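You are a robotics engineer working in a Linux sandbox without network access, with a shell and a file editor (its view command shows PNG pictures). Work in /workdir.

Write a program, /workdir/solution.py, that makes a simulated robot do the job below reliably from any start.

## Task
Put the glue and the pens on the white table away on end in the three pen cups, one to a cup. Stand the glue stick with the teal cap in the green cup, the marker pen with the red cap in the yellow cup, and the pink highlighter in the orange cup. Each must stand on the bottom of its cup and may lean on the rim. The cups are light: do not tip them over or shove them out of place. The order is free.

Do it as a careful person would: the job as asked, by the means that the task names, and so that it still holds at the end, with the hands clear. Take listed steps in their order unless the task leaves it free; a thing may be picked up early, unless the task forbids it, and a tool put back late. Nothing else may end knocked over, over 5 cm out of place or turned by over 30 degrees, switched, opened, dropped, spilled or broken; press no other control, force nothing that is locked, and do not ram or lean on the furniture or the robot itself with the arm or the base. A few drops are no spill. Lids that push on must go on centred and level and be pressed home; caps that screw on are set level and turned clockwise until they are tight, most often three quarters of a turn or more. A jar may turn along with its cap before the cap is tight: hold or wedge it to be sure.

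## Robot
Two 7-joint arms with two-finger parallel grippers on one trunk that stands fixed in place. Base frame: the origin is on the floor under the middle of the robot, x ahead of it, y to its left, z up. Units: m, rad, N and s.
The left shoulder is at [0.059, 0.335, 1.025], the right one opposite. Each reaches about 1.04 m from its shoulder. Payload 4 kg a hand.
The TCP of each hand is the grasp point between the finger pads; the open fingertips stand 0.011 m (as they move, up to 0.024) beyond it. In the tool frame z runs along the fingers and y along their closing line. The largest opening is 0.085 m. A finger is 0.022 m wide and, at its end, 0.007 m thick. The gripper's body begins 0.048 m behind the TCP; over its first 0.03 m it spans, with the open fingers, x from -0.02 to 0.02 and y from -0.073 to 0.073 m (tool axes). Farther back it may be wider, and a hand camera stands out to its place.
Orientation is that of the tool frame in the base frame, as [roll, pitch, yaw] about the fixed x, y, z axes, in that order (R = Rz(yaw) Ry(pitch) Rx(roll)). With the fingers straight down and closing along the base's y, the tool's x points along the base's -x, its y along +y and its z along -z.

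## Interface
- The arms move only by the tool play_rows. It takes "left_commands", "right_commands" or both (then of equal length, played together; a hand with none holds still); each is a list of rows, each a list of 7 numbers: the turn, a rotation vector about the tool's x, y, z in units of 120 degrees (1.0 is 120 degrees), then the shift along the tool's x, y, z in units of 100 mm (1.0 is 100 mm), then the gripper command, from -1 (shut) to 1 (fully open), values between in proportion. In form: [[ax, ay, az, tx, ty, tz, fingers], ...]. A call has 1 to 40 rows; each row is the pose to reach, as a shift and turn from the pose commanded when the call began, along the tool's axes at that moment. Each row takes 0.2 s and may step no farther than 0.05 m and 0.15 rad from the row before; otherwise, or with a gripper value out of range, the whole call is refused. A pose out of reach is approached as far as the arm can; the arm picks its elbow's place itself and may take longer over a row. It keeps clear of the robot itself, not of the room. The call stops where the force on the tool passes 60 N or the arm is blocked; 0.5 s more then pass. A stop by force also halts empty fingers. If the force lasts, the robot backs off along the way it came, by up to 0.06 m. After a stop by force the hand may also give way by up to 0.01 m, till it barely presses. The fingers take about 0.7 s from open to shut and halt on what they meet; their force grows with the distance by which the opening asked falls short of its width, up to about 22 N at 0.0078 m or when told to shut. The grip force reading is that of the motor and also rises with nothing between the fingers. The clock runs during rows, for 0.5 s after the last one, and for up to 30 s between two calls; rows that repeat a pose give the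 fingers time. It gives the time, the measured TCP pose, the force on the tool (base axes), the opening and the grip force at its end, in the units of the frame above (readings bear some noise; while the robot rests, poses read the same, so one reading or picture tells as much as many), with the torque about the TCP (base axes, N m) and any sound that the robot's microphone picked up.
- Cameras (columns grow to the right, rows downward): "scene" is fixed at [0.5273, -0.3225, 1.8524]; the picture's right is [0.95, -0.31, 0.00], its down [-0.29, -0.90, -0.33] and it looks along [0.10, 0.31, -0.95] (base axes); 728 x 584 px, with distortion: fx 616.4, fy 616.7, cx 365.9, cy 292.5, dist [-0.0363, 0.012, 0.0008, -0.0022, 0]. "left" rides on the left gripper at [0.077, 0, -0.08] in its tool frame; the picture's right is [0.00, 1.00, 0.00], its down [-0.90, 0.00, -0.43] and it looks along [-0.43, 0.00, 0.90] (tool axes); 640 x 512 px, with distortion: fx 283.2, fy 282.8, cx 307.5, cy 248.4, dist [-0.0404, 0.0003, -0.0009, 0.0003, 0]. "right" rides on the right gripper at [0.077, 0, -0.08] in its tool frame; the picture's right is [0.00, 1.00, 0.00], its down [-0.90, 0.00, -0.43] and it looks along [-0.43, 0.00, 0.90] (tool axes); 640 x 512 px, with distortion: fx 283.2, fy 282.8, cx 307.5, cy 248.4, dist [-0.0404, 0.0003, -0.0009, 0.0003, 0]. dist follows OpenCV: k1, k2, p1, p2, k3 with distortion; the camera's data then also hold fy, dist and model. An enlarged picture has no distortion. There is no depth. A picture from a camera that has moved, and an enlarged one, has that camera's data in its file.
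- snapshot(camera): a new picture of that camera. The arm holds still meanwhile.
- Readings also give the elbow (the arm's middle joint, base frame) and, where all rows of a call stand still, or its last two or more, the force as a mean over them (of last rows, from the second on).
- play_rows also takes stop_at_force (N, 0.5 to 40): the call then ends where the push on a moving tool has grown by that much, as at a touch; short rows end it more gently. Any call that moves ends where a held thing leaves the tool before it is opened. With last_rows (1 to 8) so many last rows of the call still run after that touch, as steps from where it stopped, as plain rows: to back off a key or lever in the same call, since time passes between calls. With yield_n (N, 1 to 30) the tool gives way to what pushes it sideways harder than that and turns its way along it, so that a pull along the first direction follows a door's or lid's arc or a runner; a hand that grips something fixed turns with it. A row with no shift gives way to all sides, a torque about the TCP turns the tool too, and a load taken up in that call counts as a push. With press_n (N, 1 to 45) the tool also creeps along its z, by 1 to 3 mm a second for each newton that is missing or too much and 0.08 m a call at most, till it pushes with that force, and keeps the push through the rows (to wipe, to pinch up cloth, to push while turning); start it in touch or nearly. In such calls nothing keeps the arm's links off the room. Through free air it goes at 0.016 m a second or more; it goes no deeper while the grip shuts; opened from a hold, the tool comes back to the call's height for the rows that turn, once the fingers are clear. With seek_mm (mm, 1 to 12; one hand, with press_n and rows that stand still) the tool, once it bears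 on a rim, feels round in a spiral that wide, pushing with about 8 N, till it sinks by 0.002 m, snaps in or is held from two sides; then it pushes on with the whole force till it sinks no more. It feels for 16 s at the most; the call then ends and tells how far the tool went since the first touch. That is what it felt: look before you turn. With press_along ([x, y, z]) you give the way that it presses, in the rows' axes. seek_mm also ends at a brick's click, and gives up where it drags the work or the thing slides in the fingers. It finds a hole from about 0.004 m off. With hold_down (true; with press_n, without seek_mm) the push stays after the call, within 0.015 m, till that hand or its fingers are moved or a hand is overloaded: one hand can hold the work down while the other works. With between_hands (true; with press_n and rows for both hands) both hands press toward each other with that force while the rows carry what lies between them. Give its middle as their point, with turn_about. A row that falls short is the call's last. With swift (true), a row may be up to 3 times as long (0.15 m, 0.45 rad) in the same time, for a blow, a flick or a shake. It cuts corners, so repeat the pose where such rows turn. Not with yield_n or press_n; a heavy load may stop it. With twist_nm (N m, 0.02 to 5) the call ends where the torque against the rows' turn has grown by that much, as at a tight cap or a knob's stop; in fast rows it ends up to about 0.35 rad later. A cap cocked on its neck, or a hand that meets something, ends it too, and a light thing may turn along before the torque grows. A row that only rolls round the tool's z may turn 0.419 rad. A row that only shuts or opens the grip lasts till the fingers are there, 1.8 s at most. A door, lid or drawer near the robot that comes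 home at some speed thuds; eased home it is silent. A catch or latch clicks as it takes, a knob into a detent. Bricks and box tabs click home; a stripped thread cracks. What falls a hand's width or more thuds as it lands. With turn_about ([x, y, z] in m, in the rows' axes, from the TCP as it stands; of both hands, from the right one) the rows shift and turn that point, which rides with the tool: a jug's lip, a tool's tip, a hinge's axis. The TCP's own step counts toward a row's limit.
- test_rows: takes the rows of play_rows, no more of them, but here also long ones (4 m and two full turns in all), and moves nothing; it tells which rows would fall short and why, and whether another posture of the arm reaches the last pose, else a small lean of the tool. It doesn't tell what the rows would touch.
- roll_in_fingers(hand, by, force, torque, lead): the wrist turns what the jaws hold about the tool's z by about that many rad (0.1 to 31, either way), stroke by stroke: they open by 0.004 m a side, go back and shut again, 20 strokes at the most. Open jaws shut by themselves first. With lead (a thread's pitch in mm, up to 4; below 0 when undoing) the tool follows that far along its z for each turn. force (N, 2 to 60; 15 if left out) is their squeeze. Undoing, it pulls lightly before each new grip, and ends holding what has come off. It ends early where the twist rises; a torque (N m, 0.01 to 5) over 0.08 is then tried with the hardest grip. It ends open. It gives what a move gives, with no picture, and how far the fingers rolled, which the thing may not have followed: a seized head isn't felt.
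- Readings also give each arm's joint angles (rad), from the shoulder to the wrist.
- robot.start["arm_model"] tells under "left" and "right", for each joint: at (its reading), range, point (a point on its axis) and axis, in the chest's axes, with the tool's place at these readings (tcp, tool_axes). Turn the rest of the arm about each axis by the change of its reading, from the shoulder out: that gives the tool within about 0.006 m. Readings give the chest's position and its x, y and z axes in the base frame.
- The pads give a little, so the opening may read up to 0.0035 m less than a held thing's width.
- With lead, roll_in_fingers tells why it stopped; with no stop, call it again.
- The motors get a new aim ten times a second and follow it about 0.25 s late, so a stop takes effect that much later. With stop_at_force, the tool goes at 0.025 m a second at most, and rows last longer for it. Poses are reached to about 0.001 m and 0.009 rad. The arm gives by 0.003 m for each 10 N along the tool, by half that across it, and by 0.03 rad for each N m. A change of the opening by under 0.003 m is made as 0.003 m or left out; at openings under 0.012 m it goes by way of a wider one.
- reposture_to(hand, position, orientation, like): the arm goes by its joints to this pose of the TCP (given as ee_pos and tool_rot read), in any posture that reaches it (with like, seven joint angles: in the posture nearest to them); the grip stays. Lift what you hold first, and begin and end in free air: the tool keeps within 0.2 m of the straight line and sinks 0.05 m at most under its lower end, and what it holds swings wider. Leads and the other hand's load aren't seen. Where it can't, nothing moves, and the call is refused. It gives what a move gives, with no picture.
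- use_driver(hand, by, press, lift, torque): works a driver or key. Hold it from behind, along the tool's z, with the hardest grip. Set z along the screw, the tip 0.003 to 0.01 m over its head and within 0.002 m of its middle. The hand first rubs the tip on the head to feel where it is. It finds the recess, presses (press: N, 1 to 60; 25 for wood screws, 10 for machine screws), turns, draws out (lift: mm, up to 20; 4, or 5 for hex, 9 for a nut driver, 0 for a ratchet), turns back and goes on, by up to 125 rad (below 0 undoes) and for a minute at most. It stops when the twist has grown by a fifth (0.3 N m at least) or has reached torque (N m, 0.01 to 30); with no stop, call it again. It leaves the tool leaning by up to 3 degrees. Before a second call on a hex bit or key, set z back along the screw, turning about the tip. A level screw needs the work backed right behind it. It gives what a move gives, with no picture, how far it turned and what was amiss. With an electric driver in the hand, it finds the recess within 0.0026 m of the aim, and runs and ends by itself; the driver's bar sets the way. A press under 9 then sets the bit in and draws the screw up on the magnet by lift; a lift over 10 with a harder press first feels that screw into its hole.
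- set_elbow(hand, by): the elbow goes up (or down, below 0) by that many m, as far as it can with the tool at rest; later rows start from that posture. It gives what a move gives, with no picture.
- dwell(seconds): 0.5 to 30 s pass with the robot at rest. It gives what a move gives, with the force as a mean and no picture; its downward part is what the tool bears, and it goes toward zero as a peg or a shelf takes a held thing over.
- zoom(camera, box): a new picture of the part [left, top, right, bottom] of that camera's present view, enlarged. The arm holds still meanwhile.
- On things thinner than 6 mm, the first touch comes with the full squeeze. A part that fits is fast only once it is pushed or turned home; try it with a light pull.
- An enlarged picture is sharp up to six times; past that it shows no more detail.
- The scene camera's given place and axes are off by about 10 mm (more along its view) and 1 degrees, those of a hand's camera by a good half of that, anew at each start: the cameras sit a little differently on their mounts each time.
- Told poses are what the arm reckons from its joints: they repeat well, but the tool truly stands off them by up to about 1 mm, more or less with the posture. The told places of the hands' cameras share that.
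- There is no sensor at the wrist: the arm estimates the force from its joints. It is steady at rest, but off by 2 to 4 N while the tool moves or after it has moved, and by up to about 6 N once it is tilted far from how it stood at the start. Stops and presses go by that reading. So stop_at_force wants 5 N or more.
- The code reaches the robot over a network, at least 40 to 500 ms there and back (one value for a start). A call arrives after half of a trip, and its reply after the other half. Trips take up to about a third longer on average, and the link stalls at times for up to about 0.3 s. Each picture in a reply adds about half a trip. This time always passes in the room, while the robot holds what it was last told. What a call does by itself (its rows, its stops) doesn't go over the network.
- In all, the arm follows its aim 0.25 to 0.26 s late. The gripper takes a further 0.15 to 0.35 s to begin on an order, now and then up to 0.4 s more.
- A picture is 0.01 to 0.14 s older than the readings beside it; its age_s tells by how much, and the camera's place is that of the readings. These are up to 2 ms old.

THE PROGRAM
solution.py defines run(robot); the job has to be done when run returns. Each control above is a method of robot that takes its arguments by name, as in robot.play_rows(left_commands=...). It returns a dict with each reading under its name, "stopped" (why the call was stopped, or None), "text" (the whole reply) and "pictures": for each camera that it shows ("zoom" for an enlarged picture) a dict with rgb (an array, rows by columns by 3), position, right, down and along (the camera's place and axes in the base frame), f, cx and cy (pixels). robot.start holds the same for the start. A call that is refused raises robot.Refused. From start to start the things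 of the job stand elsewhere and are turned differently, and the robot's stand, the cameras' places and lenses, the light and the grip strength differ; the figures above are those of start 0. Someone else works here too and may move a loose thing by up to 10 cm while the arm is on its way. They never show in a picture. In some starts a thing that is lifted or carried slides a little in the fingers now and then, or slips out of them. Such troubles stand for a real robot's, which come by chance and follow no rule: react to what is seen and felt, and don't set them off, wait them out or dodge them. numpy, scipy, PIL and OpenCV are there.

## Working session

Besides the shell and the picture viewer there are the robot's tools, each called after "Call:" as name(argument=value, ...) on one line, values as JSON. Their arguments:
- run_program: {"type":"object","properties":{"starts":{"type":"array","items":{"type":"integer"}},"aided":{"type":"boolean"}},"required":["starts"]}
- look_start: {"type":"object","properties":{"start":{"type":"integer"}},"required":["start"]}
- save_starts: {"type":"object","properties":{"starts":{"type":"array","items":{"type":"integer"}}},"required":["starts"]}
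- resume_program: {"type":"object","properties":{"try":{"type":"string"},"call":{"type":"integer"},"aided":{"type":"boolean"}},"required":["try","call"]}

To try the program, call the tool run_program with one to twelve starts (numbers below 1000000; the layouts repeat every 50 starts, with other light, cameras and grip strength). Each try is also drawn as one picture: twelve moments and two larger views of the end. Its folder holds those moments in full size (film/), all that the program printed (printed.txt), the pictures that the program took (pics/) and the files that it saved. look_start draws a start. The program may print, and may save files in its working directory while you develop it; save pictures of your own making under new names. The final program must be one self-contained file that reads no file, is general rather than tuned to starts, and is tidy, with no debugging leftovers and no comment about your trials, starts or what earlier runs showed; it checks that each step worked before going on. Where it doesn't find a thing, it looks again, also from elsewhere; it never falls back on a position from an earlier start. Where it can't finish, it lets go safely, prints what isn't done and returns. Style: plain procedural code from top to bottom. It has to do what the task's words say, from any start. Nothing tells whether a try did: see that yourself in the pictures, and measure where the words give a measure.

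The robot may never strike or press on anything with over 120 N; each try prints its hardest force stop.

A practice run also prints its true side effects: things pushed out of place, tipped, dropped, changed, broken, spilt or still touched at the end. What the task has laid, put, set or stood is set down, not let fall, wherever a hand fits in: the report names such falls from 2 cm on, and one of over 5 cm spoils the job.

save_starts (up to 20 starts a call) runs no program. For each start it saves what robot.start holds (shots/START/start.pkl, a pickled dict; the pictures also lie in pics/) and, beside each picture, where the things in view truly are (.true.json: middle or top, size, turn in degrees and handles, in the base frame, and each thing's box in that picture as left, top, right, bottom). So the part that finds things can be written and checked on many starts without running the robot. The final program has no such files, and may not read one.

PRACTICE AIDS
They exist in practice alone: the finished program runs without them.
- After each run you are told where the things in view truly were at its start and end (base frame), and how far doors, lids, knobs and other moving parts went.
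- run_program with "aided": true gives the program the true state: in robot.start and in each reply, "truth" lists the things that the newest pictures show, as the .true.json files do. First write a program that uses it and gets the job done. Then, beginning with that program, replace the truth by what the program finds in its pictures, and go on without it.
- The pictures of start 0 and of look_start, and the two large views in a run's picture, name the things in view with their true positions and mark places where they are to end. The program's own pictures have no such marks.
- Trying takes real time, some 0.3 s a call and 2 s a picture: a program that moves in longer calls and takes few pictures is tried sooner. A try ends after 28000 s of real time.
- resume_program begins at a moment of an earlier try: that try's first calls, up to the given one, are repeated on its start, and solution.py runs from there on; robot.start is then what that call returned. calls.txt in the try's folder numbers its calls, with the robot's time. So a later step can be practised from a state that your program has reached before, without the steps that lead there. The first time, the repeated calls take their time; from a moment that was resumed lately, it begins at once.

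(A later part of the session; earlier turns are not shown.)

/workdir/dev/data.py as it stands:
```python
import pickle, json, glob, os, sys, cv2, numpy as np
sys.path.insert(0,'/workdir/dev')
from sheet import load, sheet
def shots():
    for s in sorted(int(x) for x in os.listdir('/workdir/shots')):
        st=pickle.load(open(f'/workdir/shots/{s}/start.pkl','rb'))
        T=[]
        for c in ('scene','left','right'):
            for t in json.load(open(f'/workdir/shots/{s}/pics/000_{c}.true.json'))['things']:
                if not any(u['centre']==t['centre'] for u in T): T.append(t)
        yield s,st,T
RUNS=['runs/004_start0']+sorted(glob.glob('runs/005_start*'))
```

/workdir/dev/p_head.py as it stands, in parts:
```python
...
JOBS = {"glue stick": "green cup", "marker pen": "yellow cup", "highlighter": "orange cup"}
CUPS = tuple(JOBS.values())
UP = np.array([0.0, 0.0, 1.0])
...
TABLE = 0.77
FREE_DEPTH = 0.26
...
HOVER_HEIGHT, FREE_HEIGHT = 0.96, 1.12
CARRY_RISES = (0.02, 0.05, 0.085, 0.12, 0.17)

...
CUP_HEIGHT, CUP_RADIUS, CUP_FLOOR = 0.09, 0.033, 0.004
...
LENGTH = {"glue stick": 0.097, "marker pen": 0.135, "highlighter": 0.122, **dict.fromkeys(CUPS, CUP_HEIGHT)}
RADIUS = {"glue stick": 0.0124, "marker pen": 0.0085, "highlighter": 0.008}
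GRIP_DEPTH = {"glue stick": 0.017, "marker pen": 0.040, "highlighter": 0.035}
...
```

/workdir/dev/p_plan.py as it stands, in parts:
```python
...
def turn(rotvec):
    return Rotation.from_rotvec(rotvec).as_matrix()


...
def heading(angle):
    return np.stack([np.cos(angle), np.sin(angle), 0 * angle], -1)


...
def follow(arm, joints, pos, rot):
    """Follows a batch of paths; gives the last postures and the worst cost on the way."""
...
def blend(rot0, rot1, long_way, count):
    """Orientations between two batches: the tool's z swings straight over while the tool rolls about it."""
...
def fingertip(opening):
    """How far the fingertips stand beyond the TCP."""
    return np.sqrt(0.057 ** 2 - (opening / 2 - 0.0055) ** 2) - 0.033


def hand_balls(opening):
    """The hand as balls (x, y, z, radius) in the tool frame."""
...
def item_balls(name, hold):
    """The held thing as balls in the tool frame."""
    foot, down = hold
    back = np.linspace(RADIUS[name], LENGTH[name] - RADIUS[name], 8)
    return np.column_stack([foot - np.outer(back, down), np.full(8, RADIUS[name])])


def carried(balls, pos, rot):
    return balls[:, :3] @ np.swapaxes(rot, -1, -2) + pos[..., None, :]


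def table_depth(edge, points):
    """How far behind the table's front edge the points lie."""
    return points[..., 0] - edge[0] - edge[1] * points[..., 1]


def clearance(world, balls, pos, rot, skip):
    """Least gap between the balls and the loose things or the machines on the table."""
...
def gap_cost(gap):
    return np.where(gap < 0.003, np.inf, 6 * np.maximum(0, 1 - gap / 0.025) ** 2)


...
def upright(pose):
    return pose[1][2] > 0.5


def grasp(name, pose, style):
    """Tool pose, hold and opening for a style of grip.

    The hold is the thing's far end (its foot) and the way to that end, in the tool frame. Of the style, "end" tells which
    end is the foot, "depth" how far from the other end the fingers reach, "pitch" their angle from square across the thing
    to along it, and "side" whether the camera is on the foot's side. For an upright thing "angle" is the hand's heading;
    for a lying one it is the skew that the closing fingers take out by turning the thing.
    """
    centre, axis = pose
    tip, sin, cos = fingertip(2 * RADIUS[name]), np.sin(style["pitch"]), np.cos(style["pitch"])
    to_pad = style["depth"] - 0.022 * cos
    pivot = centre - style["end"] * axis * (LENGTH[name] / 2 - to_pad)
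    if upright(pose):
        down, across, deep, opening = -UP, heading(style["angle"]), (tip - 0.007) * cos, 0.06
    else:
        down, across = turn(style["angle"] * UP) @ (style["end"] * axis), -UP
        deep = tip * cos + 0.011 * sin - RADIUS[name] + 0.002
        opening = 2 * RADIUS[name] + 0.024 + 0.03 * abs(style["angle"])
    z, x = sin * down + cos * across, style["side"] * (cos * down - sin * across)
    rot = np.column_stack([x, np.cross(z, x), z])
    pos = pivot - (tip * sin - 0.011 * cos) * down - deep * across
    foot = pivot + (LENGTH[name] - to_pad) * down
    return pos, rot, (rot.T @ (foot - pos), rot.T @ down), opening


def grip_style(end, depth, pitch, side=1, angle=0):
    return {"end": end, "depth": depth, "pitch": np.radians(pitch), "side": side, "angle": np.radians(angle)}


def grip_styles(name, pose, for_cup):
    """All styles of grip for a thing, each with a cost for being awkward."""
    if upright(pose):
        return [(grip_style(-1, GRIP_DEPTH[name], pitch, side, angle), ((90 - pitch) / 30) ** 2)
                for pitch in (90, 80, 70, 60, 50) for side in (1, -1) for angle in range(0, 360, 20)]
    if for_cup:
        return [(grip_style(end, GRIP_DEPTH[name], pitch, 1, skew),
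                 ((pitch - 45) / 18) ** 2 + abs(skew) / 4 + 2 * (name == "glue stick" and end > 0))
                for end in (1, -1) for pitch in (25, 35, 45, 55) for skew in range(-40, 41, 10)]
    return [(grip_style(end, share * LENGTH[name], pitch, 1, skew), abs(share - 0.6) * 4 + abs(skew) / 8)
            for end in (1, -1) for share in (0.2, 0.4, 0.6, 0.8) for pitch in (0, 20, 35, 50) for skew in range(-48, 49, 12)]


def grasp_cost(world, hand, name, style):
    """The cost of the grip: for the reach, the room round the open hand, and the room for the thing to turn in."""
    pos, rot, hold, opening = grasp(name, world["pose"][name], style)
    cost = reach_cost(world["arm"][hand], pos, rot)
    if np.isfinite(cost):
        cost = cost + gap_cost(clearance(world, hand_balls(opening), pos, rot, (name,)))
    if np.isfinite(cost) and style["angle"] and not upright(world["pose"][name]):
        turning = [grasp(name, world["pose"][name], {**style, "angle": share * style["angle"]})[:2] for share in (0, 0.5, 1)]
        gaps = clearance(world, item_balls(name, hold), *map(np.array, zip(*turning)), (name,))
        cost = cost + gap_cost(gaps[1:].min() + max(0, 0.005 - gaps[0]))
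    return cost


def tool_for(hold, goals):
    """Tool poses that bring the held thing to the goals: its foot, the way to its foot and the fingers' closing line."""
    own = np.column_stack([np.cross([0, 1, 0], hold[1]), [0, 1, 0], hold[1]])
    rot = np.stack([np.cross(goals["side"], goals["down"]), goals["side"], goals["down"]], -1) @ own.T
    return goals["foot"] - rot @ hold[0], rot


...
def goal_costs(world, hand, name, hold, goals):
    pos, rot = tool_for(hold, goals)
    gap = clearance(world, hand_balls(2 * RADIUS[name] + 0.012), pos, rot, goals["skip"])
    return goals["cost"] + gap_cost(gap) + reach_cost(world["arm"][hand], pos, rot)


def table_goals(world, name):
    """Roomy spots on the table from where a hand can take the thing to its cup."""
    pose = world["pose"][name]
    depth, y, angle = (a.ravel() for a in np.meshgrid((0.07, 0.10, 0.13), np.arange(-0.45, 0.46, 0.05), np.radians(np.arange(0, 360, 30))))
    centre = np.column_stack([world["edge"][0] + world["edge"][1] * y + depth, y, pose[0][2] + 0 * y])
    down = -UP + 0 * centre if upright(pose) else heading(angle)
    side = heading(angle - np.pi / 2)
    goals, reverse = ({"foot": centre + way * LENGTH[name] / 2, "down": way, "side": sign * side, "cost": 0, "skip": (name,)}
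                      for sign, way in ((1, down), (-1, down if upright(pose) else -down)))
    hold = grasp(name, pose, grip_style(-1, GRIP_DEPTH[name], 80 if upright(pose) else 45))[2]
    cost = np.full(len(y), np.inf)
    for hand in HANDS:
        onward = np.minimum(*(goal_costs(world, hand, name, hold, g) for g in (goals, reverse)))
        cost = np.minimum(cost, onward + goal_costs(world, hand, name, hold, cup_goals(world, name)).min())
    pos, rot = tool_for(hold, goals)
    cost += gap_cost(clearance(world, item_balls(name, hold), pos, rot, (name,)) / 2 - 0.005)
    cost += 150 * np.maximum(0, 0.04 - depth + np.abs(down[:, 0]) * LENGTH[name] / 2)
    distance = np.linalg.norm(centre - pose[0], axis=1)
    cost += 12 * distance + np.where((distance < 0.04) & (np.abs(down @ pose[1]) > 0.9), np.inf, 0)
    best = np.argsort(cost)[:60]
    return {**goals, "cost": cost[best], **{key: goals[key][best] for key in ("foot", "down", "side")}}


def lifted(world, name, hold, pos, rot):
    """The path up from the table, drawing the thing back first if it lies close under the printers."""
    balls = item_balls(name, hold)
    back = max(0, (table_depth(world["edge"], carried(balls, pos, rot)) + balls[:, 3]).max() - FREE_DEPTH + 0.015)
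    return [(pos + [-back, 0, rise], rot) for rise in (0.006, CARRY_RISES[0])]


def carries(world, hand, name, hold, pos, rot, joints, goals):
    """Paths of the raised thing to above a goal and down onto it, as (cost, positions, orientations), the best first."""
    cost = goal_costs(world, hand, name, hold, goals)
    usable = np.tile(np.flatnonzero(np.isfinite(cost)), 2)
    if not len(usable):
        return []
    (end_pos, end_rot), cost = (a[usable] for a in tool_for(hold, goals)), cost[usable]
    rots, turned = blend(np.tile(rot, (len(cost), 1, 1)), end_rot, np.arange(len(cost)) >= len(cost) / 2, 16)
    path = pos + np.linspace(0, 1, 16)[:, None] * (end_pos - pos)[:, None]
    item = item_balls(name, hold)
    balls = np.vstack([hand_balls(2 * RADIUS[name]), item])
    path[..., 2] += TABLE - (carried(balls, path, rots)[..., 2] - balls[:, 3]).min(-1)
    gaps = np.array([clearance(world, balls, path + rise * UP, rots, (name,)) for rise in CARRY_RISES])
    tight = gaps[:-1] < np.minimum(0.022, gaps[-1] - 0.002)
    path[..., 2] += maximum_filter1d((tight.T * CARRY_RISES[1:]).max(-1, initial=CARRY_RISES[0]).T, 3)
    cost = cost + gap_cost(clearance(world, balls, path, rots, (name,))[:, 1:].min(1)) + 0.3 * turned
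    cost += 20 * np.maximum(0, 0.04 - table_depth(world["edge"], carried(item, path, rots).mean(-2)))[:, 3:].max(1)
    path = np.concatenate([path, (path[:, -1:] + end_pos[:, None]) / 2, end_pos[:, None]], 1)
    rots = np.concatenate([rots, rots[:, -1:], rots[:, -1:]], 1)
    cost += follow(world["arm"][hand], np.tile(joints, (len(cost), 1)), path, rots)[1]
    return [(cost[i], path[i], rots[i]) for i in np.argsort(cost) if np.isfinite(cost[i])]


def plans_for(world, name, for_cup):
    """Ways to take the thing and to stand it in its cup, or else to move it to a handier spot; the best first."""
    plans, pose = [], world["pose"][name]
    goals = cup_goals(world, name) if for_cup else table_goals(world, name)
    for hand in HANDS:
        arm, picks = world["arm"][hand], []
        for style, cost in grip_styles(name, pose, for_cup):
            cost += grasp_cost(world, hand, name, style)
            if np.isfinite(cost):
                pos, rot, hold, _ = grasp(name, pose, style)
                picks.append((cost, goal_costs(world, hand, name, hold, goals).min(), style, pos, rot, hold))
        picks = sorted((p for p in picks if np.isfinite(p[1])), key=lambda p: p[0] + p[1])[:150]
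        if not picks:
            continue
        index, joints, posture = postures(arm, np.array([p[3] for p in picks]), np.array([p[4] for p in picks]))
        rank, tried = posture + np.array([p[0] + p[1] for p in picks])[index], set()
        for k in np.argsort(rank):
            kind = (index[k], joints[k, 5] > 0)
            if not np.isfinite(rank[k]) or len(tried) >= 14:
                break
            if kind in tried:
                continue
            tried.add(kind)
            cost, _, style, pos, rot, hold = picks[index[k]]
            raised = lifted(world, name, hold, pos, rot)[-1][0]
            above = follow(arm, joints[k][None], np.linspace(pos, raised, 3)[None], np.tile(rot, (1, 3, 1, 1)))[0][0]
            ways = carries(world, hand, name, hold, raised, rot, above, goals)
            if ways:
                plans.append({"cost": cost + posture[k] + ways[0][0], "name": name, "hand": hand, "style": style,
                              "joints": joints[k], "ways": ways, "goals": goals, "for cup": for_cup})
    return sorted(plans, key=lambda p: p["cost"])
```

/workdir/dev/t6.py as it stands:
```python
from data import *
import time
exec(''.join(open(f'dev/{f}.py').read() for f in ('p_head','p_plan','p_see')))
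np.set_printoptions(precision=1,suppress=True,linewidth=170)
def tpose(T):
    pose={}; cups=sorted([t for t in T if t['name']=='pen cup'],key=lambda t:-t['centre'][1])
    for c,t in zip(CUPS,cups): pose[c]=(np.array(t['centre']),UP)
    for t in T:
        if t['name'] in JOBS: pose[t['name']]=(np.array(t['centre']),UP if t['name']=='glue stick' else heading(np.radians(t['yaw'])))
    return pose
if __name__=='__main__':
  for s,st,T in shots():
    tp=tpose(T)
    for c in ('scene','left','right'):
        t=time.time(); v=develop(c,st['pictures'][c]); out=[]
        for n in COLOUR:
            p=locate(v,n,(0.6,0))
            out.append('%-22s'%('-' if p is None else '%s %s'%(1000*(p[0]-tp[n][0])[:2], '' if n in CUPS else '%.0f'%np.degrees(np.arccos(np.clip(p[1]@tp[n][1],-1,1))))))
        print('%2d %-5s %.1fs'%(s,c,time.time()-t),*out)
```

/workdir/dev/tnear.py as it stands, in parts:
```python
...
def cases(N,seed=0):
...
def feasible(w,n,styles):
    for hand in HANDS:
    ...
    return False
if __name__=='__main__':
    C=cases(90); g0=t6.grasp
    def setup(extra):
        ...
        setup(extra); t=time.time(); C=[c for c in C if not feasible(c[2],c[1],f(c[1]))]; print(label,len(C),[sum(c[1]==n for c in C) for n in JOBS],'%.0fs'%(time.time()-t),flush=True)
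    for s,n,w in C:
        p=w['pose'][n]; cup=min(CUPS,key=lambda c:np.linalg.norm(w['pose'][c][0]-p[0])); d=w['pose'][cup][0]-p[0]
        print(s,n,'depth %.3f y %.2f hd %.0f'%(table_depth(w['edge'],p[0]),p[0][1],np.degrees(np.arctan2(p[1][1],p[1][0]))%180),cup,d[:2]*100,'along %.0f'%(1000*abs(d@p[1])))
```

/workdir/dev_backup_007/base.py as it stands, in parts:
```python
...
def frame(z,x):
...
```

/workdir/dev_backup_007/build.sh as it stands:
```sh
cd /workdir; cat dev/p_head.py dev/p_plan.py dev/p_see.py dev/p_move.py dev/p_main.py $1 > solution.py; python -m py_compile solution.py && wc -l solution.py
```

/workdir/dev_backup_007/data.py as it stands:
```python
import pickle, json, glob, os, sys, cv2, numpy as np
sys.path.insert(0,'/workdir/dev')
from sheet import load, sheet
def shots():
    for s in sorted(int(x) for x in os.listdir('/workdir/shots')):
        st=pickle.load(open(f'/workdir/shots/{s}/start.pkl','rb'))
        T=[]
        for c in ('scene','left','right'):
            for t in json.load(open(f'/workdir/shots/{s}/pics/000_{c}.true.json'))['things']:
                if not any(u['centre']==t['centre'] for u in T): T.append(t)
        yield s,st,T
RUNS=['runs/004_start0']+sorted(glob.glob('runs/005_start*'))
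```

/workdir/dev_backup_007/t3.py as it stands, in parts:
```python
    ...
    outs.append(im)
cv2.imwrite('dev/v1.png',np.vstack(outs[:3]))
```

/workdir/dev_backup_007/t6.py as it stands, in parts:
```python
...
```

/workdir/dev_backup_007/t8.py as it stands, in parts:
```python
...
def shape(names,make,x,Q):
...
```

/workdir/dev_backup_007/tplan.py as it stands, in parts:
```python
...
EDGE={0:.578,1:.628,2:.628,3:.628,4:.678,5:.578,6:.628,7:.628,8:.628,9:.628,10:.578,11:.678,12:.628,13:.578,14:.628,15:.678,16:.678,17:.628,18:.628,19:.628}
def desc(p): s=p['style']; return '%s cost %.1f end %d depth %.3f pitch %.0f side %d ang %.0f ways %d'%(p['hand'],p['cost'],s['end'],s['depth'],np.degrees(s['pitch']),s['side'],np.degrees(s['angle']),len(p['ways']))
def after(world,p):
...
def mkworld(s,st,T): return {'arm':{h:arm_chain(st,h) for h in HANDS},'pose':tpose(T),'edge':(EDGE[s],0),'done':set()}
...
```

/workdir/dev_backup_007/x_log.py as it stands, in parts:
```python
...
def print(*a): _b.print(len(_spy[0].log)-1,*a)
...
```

```bash
cd /workdir && python - <<'E'
s=open('dev/p_plan.py').read()
a=s.index('def grasp(name, pose, style):'); b=s.index('def grasp_cost(')
new='''def grasp(name, pose, style):
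    """Tool pose, hold and opening for a style of grip.

    The hold is the thing's far end (its foot) and the way to that end, in the tool frame. Of the style, "end" tells which
    end is the foot, "place" how far from the other end the pads begin, "pitch" the fingers' angle from square across the
    thing to along it, "side" whether the camera is on the foot's side, and "spare" how much wider than the thing they open.
    For an upright thing "angle" is the hand's heading. For a lying one it is the skew that the closing fingers take out by
    turning the thing, and "roll" leans the hand sideways.
    """
    centre, axis = pose
    tip, sin, cos = fingertip(2 * RADIUS[name]), np.sin(style["pitch"]), np.cos(style["pitch"])
    pivot = centre - style["end"] * axis * (LENGTH[name] / 2 - style["place"])
    opening = 2 * RADIUS[name] + style["spare"]
    if upright(pose):
        down, across, deep = -UP, heading(style["angle"]), (tip - 0.007) * cos
    else:
        down = turn(style["angle"] * UP) @ (style["end"] * axis)
        across = turn(style["roll"] * down) @ -UP
        deep = tip * cos + 0.011 * sin - RADIUS[name] + 0.002 + (opening / 2 + 0.002) * abs(style["roll"])
    z, x = sin * down + cos * across, style["side"] * (cos * down - sin * across)
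    rot = np.column_stack([x, np.cross(z, x), z])
    pos = pivot - (tip * sin - 0.011 * cos) * down - deep * across
    foot = pivot + (LENGTH[name] - style["place"]) * down
    return pos, rot, (rot.T @ (foot - pos), rot.T @ down), opening


def grip_style(end, place, pitch, spare, angle=0, side=1, roll=0):
    return {"end": end, "place": place, "pitch": np.radians(pitch), "spare": spare, "angle": np.radians(angle), "side": side,
            "roll": np.radians(roll)}


def cup_place(name, pitch):
    """The place for the pads that keeps the fingers out of the cup's way."""
    return GRIP_DEPTH[name] - 0.022 * np.cos(np.radians(pitch))


def grip_styles(name, pose, for_cup):
    """All styles of grip for a thing, each with a cost for being awkward."""
    if upright(pose):
        return [(grip_style(-1, cup_place(name, pitch), pitch, 0.035, angle, side), ((90 - pitch) / 30) ** 2)
                for pitch in (90, 80, 70, 60, 50) for side in (1, -1) for angle in range(0, 360, 20)]
    if for_cup:
        return [(grip_style(end, cup_place(name, pitch), pitch, 0.024 + abs(skew) / 1900, skew),
                 ((pitch - 45) / 18) ** 2 + abs(skew) / 4 + 2 * (name == "glue stick" and end > 0))
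                for end in (1, -1) for pitch in (25, 35, 45, 55) for skew in range(-40, 41, 10)]
    fits = [(0.024 + abs(skew) / 1900, skew, 0) for skew in range(-48, 49, 12)] + [(0.012, 0, roll) for roll in (-15, 0, 15)]
    return [(grip_style(end, place, pitch, spare, skew, 1, roll), abs(place / LENGTH[name] - 0.45) * 4 + abs(skew) / 8 + abs(roll) / 8 + (spare < 0.02))
            for end in (1, -1) for pitch in (0, 20, 35, 50) for spare, skew, roll in fits
            for place in np.linspace(0.007 if pitch else -0.008, LENGTH[name] - 0.012, 6)]


'''
s=s[:a]+new+s[b:]
s=s.replace('''    hold = grasp(name, pose, grip_style(-1, GRIP_DEPTH[name], 80 if upright(pose) else 45))[2]''','''    pitch = 80 if upright(pose) else 45
    hold = grasp(name, pose, grip_style(-1, cup_place(name, pitch), pitch, 0))[2]''')
open('dev/p_plan.py','w').write(s)
s=open('dev/tplan.py').read().replace("s['depth']","s['place']").replace("ang %.0f ways","ang %.0f roll %.0f ways").replace("np.degrees(s['angle']),","np.degrees(s['angle']),np.degrees(s['roll']),")
open('dev/tplan.py','w').write(s)
s=open('dev/tnear.py').read()
a=s.index("    C=cases(90)"); b=s.index("    for s,n,w in C:\n        p=")
s=s[:a]+'''    C0=cases(150)
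    def S(n,fits,pitches=(0,20,35,50),sides=(1,),k=6,far=True): return [grip_style(e,d,p,sp,sk,sd,ro) for e in (1,-1) for p in pitches for sd in sides for sp,sk,ro in fits for d in np.linspace(.007 if p else -.008,LENGTH[n]-.012,k)[:None if far else -2]]
    wide=[(0.024 + abs(skew) / 1900, skew, 0) for skew in range(-48, 49, 12)]
    C=C0
    for label,f in [('wide near',lambda n:S(n,wide,far=False)),('narrow near',lambda n:S(n,[(.012,0,0)],far=False)),('roll near',lambda n:S(n,[(.012,0,15),(.012,0,-15)],far=False)),('all far',lambda n:S(n,wide+[(.012,0,r) for r in (-15,0,15)])),
        ('pitch10',lambda n:S(n,[(.012,0,r) for r in (-15,0,15)],pitches=(10,-10,60))),('narrow skew',lambda n:S(n,[(.012+abs(k)/1900,k,r) for r in (-12,0,12) for k in (-24,-12,12,24)])),('roll25',lambda n:S(n,[(.01,0,r) for r in (-25,25)])),('side',lambda n:S(n,wide+[(.012,0,r) for r in (-15,0,15)],sides=(-1,),pitches=(0,20,35)))]:
        t=time.time(); C=[c for c in C if not feasible(c[2],c[1],f(c[1]))]; print(label,len(C),[sum(c[1]==n for c in C) for n in JOBS],'%.0fs'%(time.time()-t),flush=True)
'''+s[b:]
open('dev/tnear.py','w').write(s)
E
python dev/tnear.py
```

```text
wide near 46 [23, 16, 7] 13s
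narrow near 44 [22, 16, 6] 0s
roll near 23 [14, 5, 4] 1s
all far 16 [10, 3, 3] 3s
pitch10 11 [8, 0, 3] 0s
narrow skew 11 [8, 0, 3] 2s
roll25 5 [4, 0, 1] 0s
side 5 [4, 0, 1] 1s
11 highlighter depth 0.219 y -0.19 hd 50 orange cup [-6.58 -1.15] along 51
4 glue stick depth 0.101 y 0.49 hd 161 green cup [-3.37 -3.9 ] along 20
6 glue stick depth 0.163 y 0.42 hd 156 green cup [-3.48 -3.77] along 16
16 glue stick depth 0.200 y 0.33 hd 59 green cup [-5.19  0.34] along 24
4 glue stick depth 0.113 y 0.48 hd 159 green cup [-4.64 -3.41] along 31
```

```bash
cd /workdir && python - <<'E'
s=open('dev/p_plan.py').read()
s=s.replace('''for roll in (-15, 0, 15)]
    return [(grip_style(end, place, pitch, spare, skew, 1, roll), abs(place / LENGTH[name] - 0.45) * 4 + abs(skew) / 8 + abs(roll) / 8 + (spare < 0.02))
            for end in (1, -1) for pitch in (0, 20, 35, 50) for spare, skew, roll in fits''','''for roll in (-24, -15, 0, 15, 24)]
    return [(grip_style(end, place, pitch, spare, skew, 1, roll),
             4 * abs(place / LENGTH[name] - 0.45) + abs(skew) / 8 + (roll / 11) ** 2 + (spare < 0.02))
            for end in (1, -1) for pitch in (0, 10, 20, 35, 50) for spare, skew, roll in fits''')
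a=s.index('def lifted('); b=s.index('def plans_for(')
new='''def lifted(world, name, hold, pos, rot):
    """The tool's place with the thing just off the table, and drawn back if it lies close under the printers."""
    balls = item_balls(name, hold)
    back = max(0, (table_depth(world["edge"], carried(balls, pos, rot)) + balls[:, 3]).max() - FREE_DEPTH + 0.015)
    return pos + [-back, 0, CARRY_RISES[0]]


def routes(world, name, start, ends):
    """Ways for the thing's middle to each end, bent away from the table's edge, the printers and the other cups."""
    t, bends = np.linspace(0, 1, 16)[:, None], np.reshape(np.meshgrid(*[np.linspace(-0.2, 0.2, 9)] * 2), (2, -1))
    ways = start + t * (ends[:, None, None] - start) + (3 * t * (1 - t) * np.hstack([1 - t, t]) @ bends).T[..., None] * [1, 0, 0]
    away = {cup: np.linalg.norm(ways[..., :2] - world["pose"][cup][0][:2], axis=-1) for cup in CUPS if cup in world["pose"]}
    raised, depth = 1.0 * (np.min(list(away.values()), 0) < 0.075), table_depth(world["edge"], ways)
    harm = 0.1 + (0.2 + raised) * (np.exp((0.06 - depth) / 0.03) + np.exp((depth - 0.21) / 0.02))
    harm += sum(away[cup] < 0.06 for cup in away if cup != JOBS[name])
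    travel = np.linalg.norm(np.gradient(ways[..., :2], axis=-2), axis=-1) + CUP_HEIGHT * np.abs(np.gradient(raised, axis=-1))
    return ways[np.arange(len(ends)), (harm * travel).sum(-1).argmin(1)]


def carries(world, hand, name, hold, pos, rot, joints, goals):
    """Paths of the held thing to above a goal and down onto it, as (cost, positions, orientations), the best first.

    They keep low, and rise only over what is in the way.
    """
    cost = goal_costs(world, hand, name, hold, goals)
    usable = np.tile(np.flatnonzero(np.isfinite(cost)), 2)
    if not len(usable):
        return []
    (end_pos, end_rot), cost = (a[usable] for a in tool_for(hold, goals)), cost[usable]
    rots, turned = blend(np.tile(rot, (len(cost), 1, 1)), end_rot, np.arange(len(cost)) >= len(cost) / 2, 16)
    middle, balls = hold[0] - hold[1] * LENGTH[name] / 2, np.vstack([hand_balls(2 * RADIUS[name]), item_balls(name, hold)])
    ends, which = np.unique((end_pos + end_rot @ middle).round(4), axis=0, return_inverse=True)
    path = routes(world, name, pos + rot @ middle, ends)[which.ravel()] - rots @ middle
    path[..., 2] += TABLE - (carried(balls, path, rots)[..., 2] - balls[:, 3]).min(-1)
    gaps = np.array([clearance(world, balls, path + rise * UP, rots, (name,)) for rise in CARRY_RISES])
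    wanted = np.minimum(0.02, gaps[0, :, :1] - 0.001 + 0.002 * np.arange(16))
    level = maximum_filter1d((gaps < np.minimum(wanted, gaps[-1] - 0.002)).sum(0), 3)
    gap, rise = np.take_along_axis(gaps, level[None], 0)[0], np.take(CARRY_RISES, level)
    cost = cost + gap_cost(np.where(gap < wanted, gap, 1).min(1)) + 0.3 * turned + 10 * rise.mean(1)
    path[..., 2] += rise
    path = np.concatenate([path, (path[:, -1:] + end_pos[:, None]) / 2, end_pos[:, None]], 1)
    rots = np.concatenate([rots, rots[:, -1:], rots[:, -1:]], 1)
    cost += follow(world["arm"][hand], np.tile(joints, (len(cost), 1)), path, rots)[1]
    return [(cost[i], path[i], rots[i]) for i in np.argsort(cost) if np.isfinite(cost[i])]


'''
s=s[:a]+new+s[b:]
s=s.replace('''            raised = lifted(world, name, hold, pos, rot)[-1][0]
            above = follow(arm, joints[k][None], np.linspace(pos, raised, 3)[None], np.tile(rot, (1, 3, 1, 1)))[0][0]
            ways = carries(world, hand, name, hold, raised, rot, above, goals)
''','''            ways = carries(world, hand, name, hold, lifted(world, name, hold, pos, rot), rot, joints[k], goals)
''')
open('dev/p_plan.py','w').write(s)
s=open('dev/p_head.py').read()
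s=s.replace("CARRY_RISES = (0.02, 0.05, 0.085, 0.12, 0.17)","CARRY_RISES = (0.015, 0.045, 0.08, 0.113, 0.165)")
open('dev/p_head.py','w').write(s)
E
cat > dev/troute.py <<'E'
from tplan import *
ims=[]
for s,st,T in shots():
    if s not in EDGE: continue
    w=mkworld(s,st,T); im=np.full((170,640,3),255,np.uint8)
    px=lambda p:(int((0.62-p[1])*500),int(160-table_depth(w['edge'],p)*500))
    cv2.line(im,(0,160),(640,160),(0,0,0)); cv2.line(im,(0,30),(640,30),(200,200,200))
    for c in CUPS: cv2.circle(im,px(w['pose'][c][0]),16,(0,150,0),1)
    out=[]
    for n in JOBS:
        p=w['pose'][n]; cv2.line(im,px(p[0]-p[1]*LENGTH[n]/2),px(p[0]+p[1]*LENGTH[n]/2),(150,150,150),8)
    for n in JOBS:
        t=time.time(); P=plans_for(w,n,True); t=time.time()-t
        if not P or P[0]['cost']>12:
            Q=plans_for(w,n,False); out.append('relay(%s %s)'%('%.1f'%P[0]['cost'] if P else '-',desc(Q[0]) if Q else 'NONE'))
            if Q: w=after(w,Q[0]); P=plans_for(w,n,True); P0=[Q[0]]
        else: P0=[]
        out.append('%s %s %.0fs'%(n[:4],'%.1f'%P[0]['cost'] if P else 'NONE',t))
        for p in P0+P[:1]:
            h=grasp(n,w['pose'][n],p['style'])[2]; _,A,R=p['ways'][0]; mid=A+R@(h[0]-h[1]*LENGTH[n]/2); low=(carried(item_balls(n,h),A,R)[...,2].min(-1)-RADIUS[n]-TABLE)
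            for m,l in zip(mid[:16],low): cv2.circle(im,px(m),2,(255,0,0) if l<.03 else (0,160,255) if l<.1 else (0,0,255),-1)
        w['done'].add(n); w['pose'].pop(n)
    cv2.putText(im,str(s),(3,20),0,.6,(0,0,0)); ims.append(im); print(s,*out,flush=True)
cv2.imwrite('dev/v1.png',np.hstack([np.vstack(ims[:10]),np.vstack(ims[10:])]))
E
python dev/troute.py
```

```text
0 glue 0.9 2s mark 1.9 2s high 1.7 2s
1 glue 1.1 1s mark 1.5 1s high 2.0 1s
2 glue 1.0 1s mark 1.8 1s relay(- right cost 2.5 end 1 depth 0.089 pitch 20 side 1 ang 0 roll 0 ways 34) high 1.7 0s
3 glue 1.2 1s mark 2.0 1s high 2.2 1s
4 glue 1.1 1s relay(16.2 right cost 3.4 end -1 depth 0.053 pitch 20 side 1 ang 0 roll 0 ways 5) mark 2.0 0s high 1.6 1s
5 glue 2.1 1s mark 1.7 2s high 1.9 1s
6 glue 3.1 1s mark 2.2 1s high 1.6 1s
7 glue 0.9 1s mark 1.9 1s high 7.7 1s
8 glue 1.5 1s mark 1.7 1s relay(12.5 right cost 4.6 end 1 depth 0.048 pitch 10 side 1 ang 0 roll -15 ways 16) high 1.8 0s
9 glue 0.9 1s mark 2.1 1s high 3.1 1s
10 glue 1.2 1s mark 1.8 1s high 1.7 1s
11 glue 0.8 1s mark 2.3 1s high 4.2 1s
12 relay(- left cost 1.0 end -1 depth 0.013 pitch 80 side -1 ang 300 roll 0 ways 33) glue 0.6 3s mark 1.6 1s high 2.3 1s
13 glue 1.1 1s mark 1.8 2s high 2.4 1s
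14 glue 0.6 1s mark 1.9 1s high 2.0 1s
15 glue 1.5 1s mark 3.4 1s high 2.1 1s
16 glue 1.8 1s mark 2.0 1s relay(- right cost 5.9 end -1 depth 0.069 pitch 50 side 1 ang -36 roll 0 ways 29) high 1.7 0s
17 glue 1.7 1s mark 2.3 1s high 1.6 1s
18 glue 1.3 1s mark 4.7 1s high 1.5 1s
19 glue 1.5 1s mark 2.2 1s high 2.2 1s
```

View /workdir/dev/v1.png

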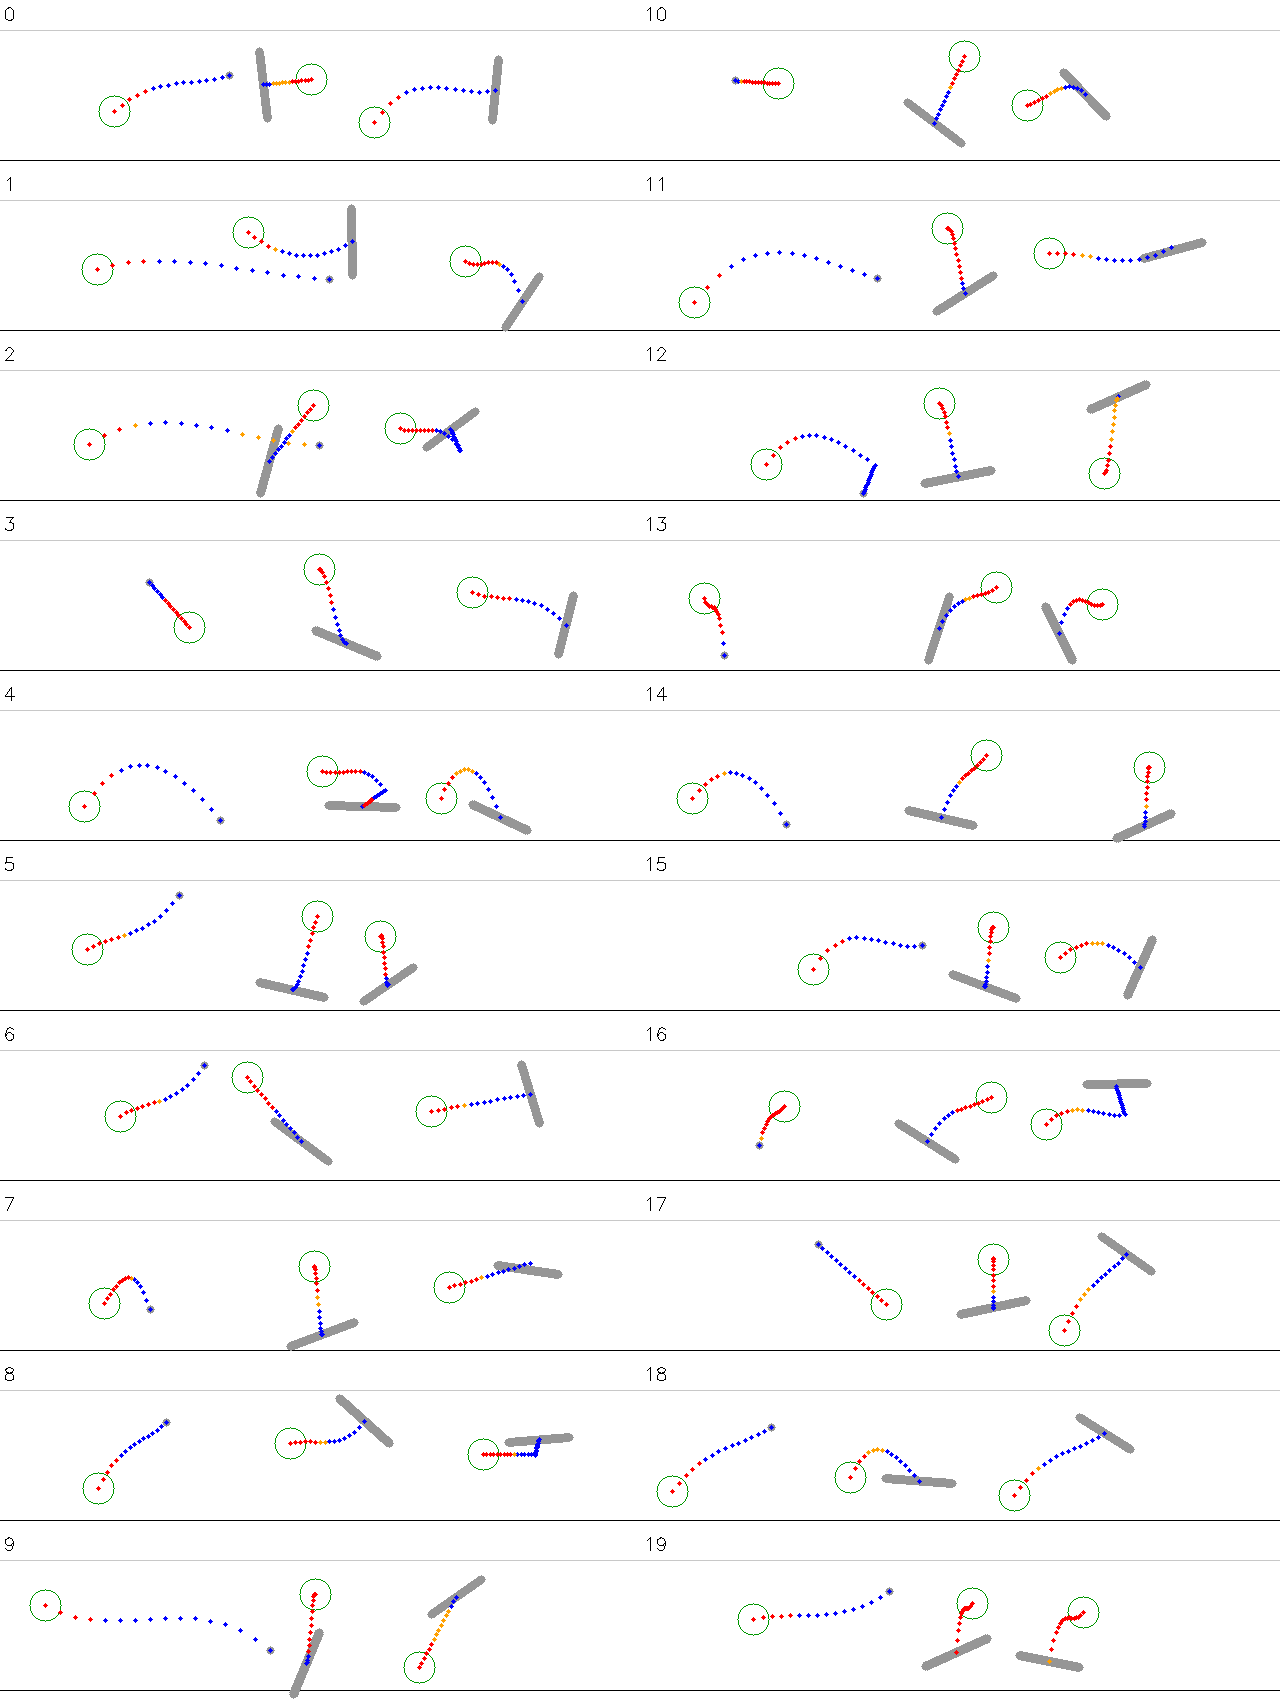

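```bash
cd /workdir && python - <<'E'
import sys; sys.path.insert(0,'dev')
from tplan import *
s,st,T=[x for x in shots() if x[0]==12][0]; w=mkworld(s,st,T); n='glue stick'
print(w['pose'])
r=routes(w,n,w['pose'][n][0],w['pose']['green cup'][0][None])[0]; print(r.T, table_depth(w['edge'],r))
import t6
f0=t6.follow
def f(*a):
    r=f0(*a); print('follow',np.isfinite(r[1]).sum(),len(r[1]),end='; '); return r
t6.follow=f
g0=t6.gap_cost
P=plans_for(w,n,True); print(len(P))
E
```

```text
{'green cup': (array([0.7 , 0.37, 0.81]), array([0., 0., 1.])), 'yellow cup': (array([0.82, 0.02, 0.81]), array([0., 0., 1.])), 'orange cup': (array([ 0.68, -0.31,  0.81]), array([0., 0., 1.])), 'glue stick': (array([0.64, 0.17, 0.82]), array([0., 0., 1.])), 'marker pen': (array([ 0.67, -0.02,  0.78]), array([ 0.19, -0.98, -0.  ])), 'highlighter': (array([ 0.83, -0.34,  0.78]), array([-0.42,  0.91,  0.  ]))}
[[0.64 0.66 0.67 0.69 0.7  0.72 0.73 0.74 0.75 0.76 0.76 0.76 0.75 0.74 0.72 0.7 ]
 [0.17 0.19 0.2  0.21 0.22 0.24 0.25 0.26 0.28 0.29 0.3  0.32 0.33 0.34 0.35 0.37]
 [0.82 0.82 0.82 0.82 0.82 0.82 0.82 0.82 0.82 0.82 0.82 0.82 0.82 0.82 0.82 0.81]] [0.01 0.03 0.04 0.06 0.07 0.09 0.1  0.11 0.12 0.13 0.13 0.13 0.12 0.11 0.09 0.07]
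follow 0 60; follow 0 60; follow 0 60; follow 0 60; follow 0 60; follow 0 60; follow 0 60; follow 0 60; follow 0 60; follow 0 60; follow 0 60; follow 0 60; follow 0 60; follow 0 60; 0
```

```bash
cd /workdir && python - <<'E'
s=open('dev/p_plan.py').read()
s=s.replace('''    """Ways for the thing's middle to each end, bent away from the table's edge, the printers and the other cups."""''','''    """Two ways for the thing's middle to each end, and their costs: the straight one, and the one where a fall does least harm."""''')
s=s.replace('''    return ways[np.arange(len(ends)), (harm * travel).sum(-1).argmin(1)]
''','''    risk = (harm * travel).sum(-1)
    chosen = np.arange(len(ends))[:, None], np.column_stack([np.full(len(ends), risk.shape[1] // 2), risk.argmin(1)])
    return ways[chosen], np.log(risk[chosen] / risk.min(1, keepdims=True)) * 3
''')
s=s.replace('''    usable = np.tile(np.flatnonzero(np.isfinite(cost)), 2)
    if not len(usable):
        return []
''','''    usable, long_way, bent = np.reshape(np.meshgrid(np.flatnonzero(np.isfinite(cost)), (0, 1), (0, 1)), (3, -1))
    if not len(usable):
        return []
''')
s=s.replace("end_rot, np.arange(len(cost)) >= len(cost) / 2, 16)","end_rot, long_way, 16)")
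s=s.replace('''    path = routes(world, name, pos + rot @ middle, ends)[which.ravel()] - rots @ middle
''','''    way, risk = (a[which.ravel(), bent] for a in routes(world, name, pos + rot @ middle, ends))
    path = way - rots @ middle
''')
s=s.replace("cost = cost + gap_cost(np.where(gap < wanted, gap, 1).min(1)) + 0.3 * turned + 10 * rise.mean(1)","cost = cost + risk + gap_cost(np.where(gap < wanted, gap, 1).min(1)) + 0.3 * turned + 10 * rise.mean(1)")
old=s[s.index("        rank, tried = posture"):s.index("            ways = carries(world, hand, name, hold, lifted")]
new='''        rank, tried = posture + np.array([p[0] + p[1] for p in picks])[index], []
        for k in np.argsort(rank):
            cost, _, style, pos, rot, hold = picks[index[k]]
            kind = (style["end"], style["pitch"], style["roll"])
            if not np.isfinite(rank[k]) or len(tried) >= 12:
                break
            if (kind, index[k], joints[k, 5] > 0) in tried or sum(kind == old[0] for old in tried) >= 3:
                continue
            tried.append((kind, index[k], joints[k, 5] > 0))
'''
s=s.replace(old,new)
open('dev/p_plan.py','w').write(s)
E
python dev/troute.py
```

```text
0 glue 0.9 3s mark 1.9 2s high 1.7 2s
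1 glue 1.1 1s mark 1.5 2s high 2.0 1s
2 glue 1.0 1s mark 1.8 2s relay(- right cost 2.5 end 1 depth 0.089 pitch 20 side 1 ang 0 roll 0 ways 68) high 1.7 0s
3 glue 1.2 1s mark 2.0 2s high 2.1 1s
4 glue 0.9 2s relay(16.2 right cost 3.4 end -1 depth 0.053 pitch 20 side 1 ang 0 roll 0 ways 10) mark 2.0 1s high 1.6 1s
5 glue 2.1 1s mark 1.7 2s high 1.9 2s
6 glue 3.1 1s mark 2.2 2s high 1.6 1s
7 glue 0.9 2s mark 1.9 2s high 7.7 1s
8 glue 1.5 2s mark 1.7 1s relay(12.5 right cost 4.6 end 1 depth 0.048 pitch 10 side 1 ang 0 roll -15 ways 46) high 1.8 1s
9 glue 0.9 1s mark 2.1 2s high 3.1 1s
10 glue 1.2 2s mark 1.8 2s high 1.7 1s
11 glue 0.8 1s mark 2.3 2s high 4.2 1s
12 glue 0.6 3s mark 1.6 2s high 2.3 1s
13 glue 1.1 2s mark 1.7 2s high 2.4 2s
14 glue 0.6 2s mark 1.9 2s high 2.0 1s
15 glue 1.5 1s mark 3.4 2s high 2.1 1s
16 glue 1.8 1s mark 2.0 2s relay(- right cost 5.9 end -1 depth 0.069 pitch 50 side 1 ang -36 roll 0 ways 58) high 1.7 0s
17 glue 1.7 1s mark 2.3 2s high 1.6 1s
18 glue 1.3 1s mark 4.7 2s high 1.5 1s
19 glue 1.5 1s mark 2.0 2s high 2.2 2s
```

```bash
cd /workdir && sed -n '/^def lifted/,$p' dev/p_plan.py && grep -n 'lifted\|cup_stays\|GRIP_DEPTH' dev/p_*.py
```

```text
def lifted(world, name, hold, pos, rot):
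    """The tool's place with the thing just off the table, and drawn back if it lies close under the printers."""
    balls = item_balls(name, hold)
    back = max(0, (table_depth(world["edge"], carried(balls, pos, rot)) + balls[:, 3]).max() - FREE_DEPTH + 0.015)
    return pos + [-back, 0, CARRY_RISES[0]]


def routes(world, name, start, ends):
    """Two ways for the thing's middle to each end, and their costs: the straight one, and the one where a fall does least harm."""
    t, bends = np.linspace(0, 1, 16)[:, None], np.reshape(np.meshgrid(*[np.linspace(-0.2, 0.2, 9)] * 2), (2, -1))
    ways = start + t * (ends[:, None, None] - start) + (3 * t * (1 - t) * np.hstack([1 - t, t]) @ bends).T[..., None] * [1, 0, 0]
    away = {cup: np.linalg.norm(ways[..., :2] - world["pose"][cup][0][:2], axis=-1) for cup in CUPS if cup in world["pose"]}
    raised, depth = 1.0 * (np.min(list(away.values()), 0) < 0.075), table_depth(world["edge"], ways)
    harm = 0.1 + (0.2 + raised) * (np.exp((0.06 - depth) / 0.03) + np.exp((depth - 0.21) / 0.02))
    harm += sum(away[cup] < 0.06 for cup in away if cup != JOBS[name])
    travel = np.linalg.norm(np.gradient(ways[..., :2], axis=-2), axis=-1) + CUP_HEIGHT * np.abs(np.gradient(raised, axis=-1))
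    risk = (harm * travel).sum(-1)
    chosen = np.arange(len(ends))[:, None], np.column_stack([np.full(len(ends), risk.shape[1] // 2), risk.argmin(1)])
    return ways[chosen], np.log(risk[chosen] / risk.min(1, keepdims=True)) * 3


def carries(world, hand, name, hold, pos, rot, joints, goals):
    """Paths of the held thing to above a goal and down onto it, as (cost, positions, orientations), the best first.

    They keep low, and rise only over what is in the way.
    """
    cost = goal_costs(world, hand, name, hold, goals)
    usable, long_way, bent = np.reshape(np.meshgrid(np.flatnonzero(np.isfinite(cost)), (0, 1), (0, 1)), (3, -1))
    if not len(usable):
        return []
    (end_pos, end_rot), cost = (a[usable] for a in tool_for(hold, goals)), cost[usable]
    rots, turned = blend(np.tile(rot, (len(cost), 1, 1)), end_rot, long_way, 16)
    middle, balls = hold[0] - hold[1] * LENGTH[name] / 2, np.vstack([hand_balls(2 * RADIUS[name]), item_balls(name, hold)])
    ends, which = np.unique((end_pos + end_rot @ middle).round(4), axis=0, return_inverse=True)
    way, risk = (a[which.ravel(), bent] for a in routes(world, name, pos + rot @ middle, ends))
    path = way - rots @ middle
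    path[..., 2] += TABLE - (carried(balls, path, rots)[..., 2] - balls[:, 3]).min(-1)
    gaps = np.array([clearance(world, balls, path + rise * UP, rots, (name,)) for rise in CARRY_RISES])
    wanted = np.minimum(0.02, gaps[0, :, :1] - 0.001 + 0.002 * np.arange(16))
    level = maximum_filter1d((gaps < np.minimum(wanted, gaps[-1] - 0.002)).sum(0), 3)
    gap, rise = np.take_along_axis(gaps, level[None], 0)[0], np.take(CARRY_RISES, level)
    cost = cost + risk + gap_cost(np.where(gap < wanted, gap, 1).min(1)) + 0.3 * turned + 10 * rise.mean(1)
    path[..., 2] += rise
    path = np.concatenate([path, (path[:, -1:] + end_pos[:, None]) / 2, end_pos[:, None]], 1)
    rots = np.concatenate([rots, rots[:, -1:], rots[:, -1:]], 1)
    cost += follow(world["arm"][hand], np.tile(joints, (len(cost), 1)), path, rots)[1]
    return [(cost[i], path[i], rots[i]) for i in np.argsort(cost) if np.isfinite(cost[i])]


def plans_for(world, name, for_cup):
    """Ways to take the thing and to stand it in its cup, or else to move it to a handier spot; the best first."""
    plans, pose = [], world["pose"][name]
    goals = cup_goals(world, name) if for_cup else table_goals(world, name)
    for hand in HANDS:
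        arm, picks = world["arm"][hand], []
        for style, cost in grip_styles(name, pose, for_cup):
            cost += grasp_cost(world, hand, name, style)
            if np.isfinite(cost):
                pos, rot, hold, _ = grasp(name, pose, style)
                picks.append((cost, goal_costs(world, hand, name, hold, goals).min(), style, pos, rot, hold))
        picks = sorted((p for p in picks if np.isfinite(p[1])), key=lambda p: p[0] + p[1])[:150]
        if not picks:
            continue
        index, joints, posture = postures(arm, np.array([p[3] for p in picks]), np.array([p[4] for p in picks]))
        rank, tried = posture + np.array([p[0] + p[1] for p in picks])[index], []
        for k in np.argsort(rank):
            cost, _, style, pos, rot, hold = picks[index[k]]
            kind = (style["end"], style["pitch"], style["roll"])
            if not np.isfinite(rank[k]) or len(tried) >= 12:
                break
            if (kind, index[k], joints[k, 5] > 0) in tried or sum(kind == old[0] for old in tried) >= 3:
                continue
            tried.append((kind, index[k], joints[k, 5] > 0))
            ways = carries(world, hand, name, hold, lifted(world, name, hold, pos, rot), rot, joints[k], goals)
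            if ways:
                plans.append({"cost": cost + posture[k] + ways[0][0], "name": name, "hand": hand, "style": style,
                              "joints": joints[k], "ways": ways, "goals": goals, "for cup": for_cup})
    return sorted(plans, key=lambda p: p["cost"])
dev/p_head.py:27:GRIP_DEPTH = {"glue stick": 0.017, "marker pen": 0.040, "highlighter": 0.035}
dev/p_main.py:155:def cup_stays(world, hand, cup):
dev/p_main.py:169:    trail = [tool_pose(world, hand)] + lifted(world, name, hold, *tool_pose(world, hand))
dev/p_main.py:190:        elif not plan["for cup"] or cup in view["on table"] or cup_stays(world, hand, cup):
dev/p_main.py:196:            if landed and (not plan["for cup"] or cup_stays(world, hand, cup)):
dev/p_plan.py:197:    return GRIP_DEPTH[name] - 0.022 * np.cos(np.radians(pitch))
dev/p_plan.py:272:def lifted(world, name, hold, pos, rot):
dev/p_plan.py:345:            ways = carries(world, hand, name, hold, lifted(world, name, hold, pos, rot), rot, joints[k], goals)
```

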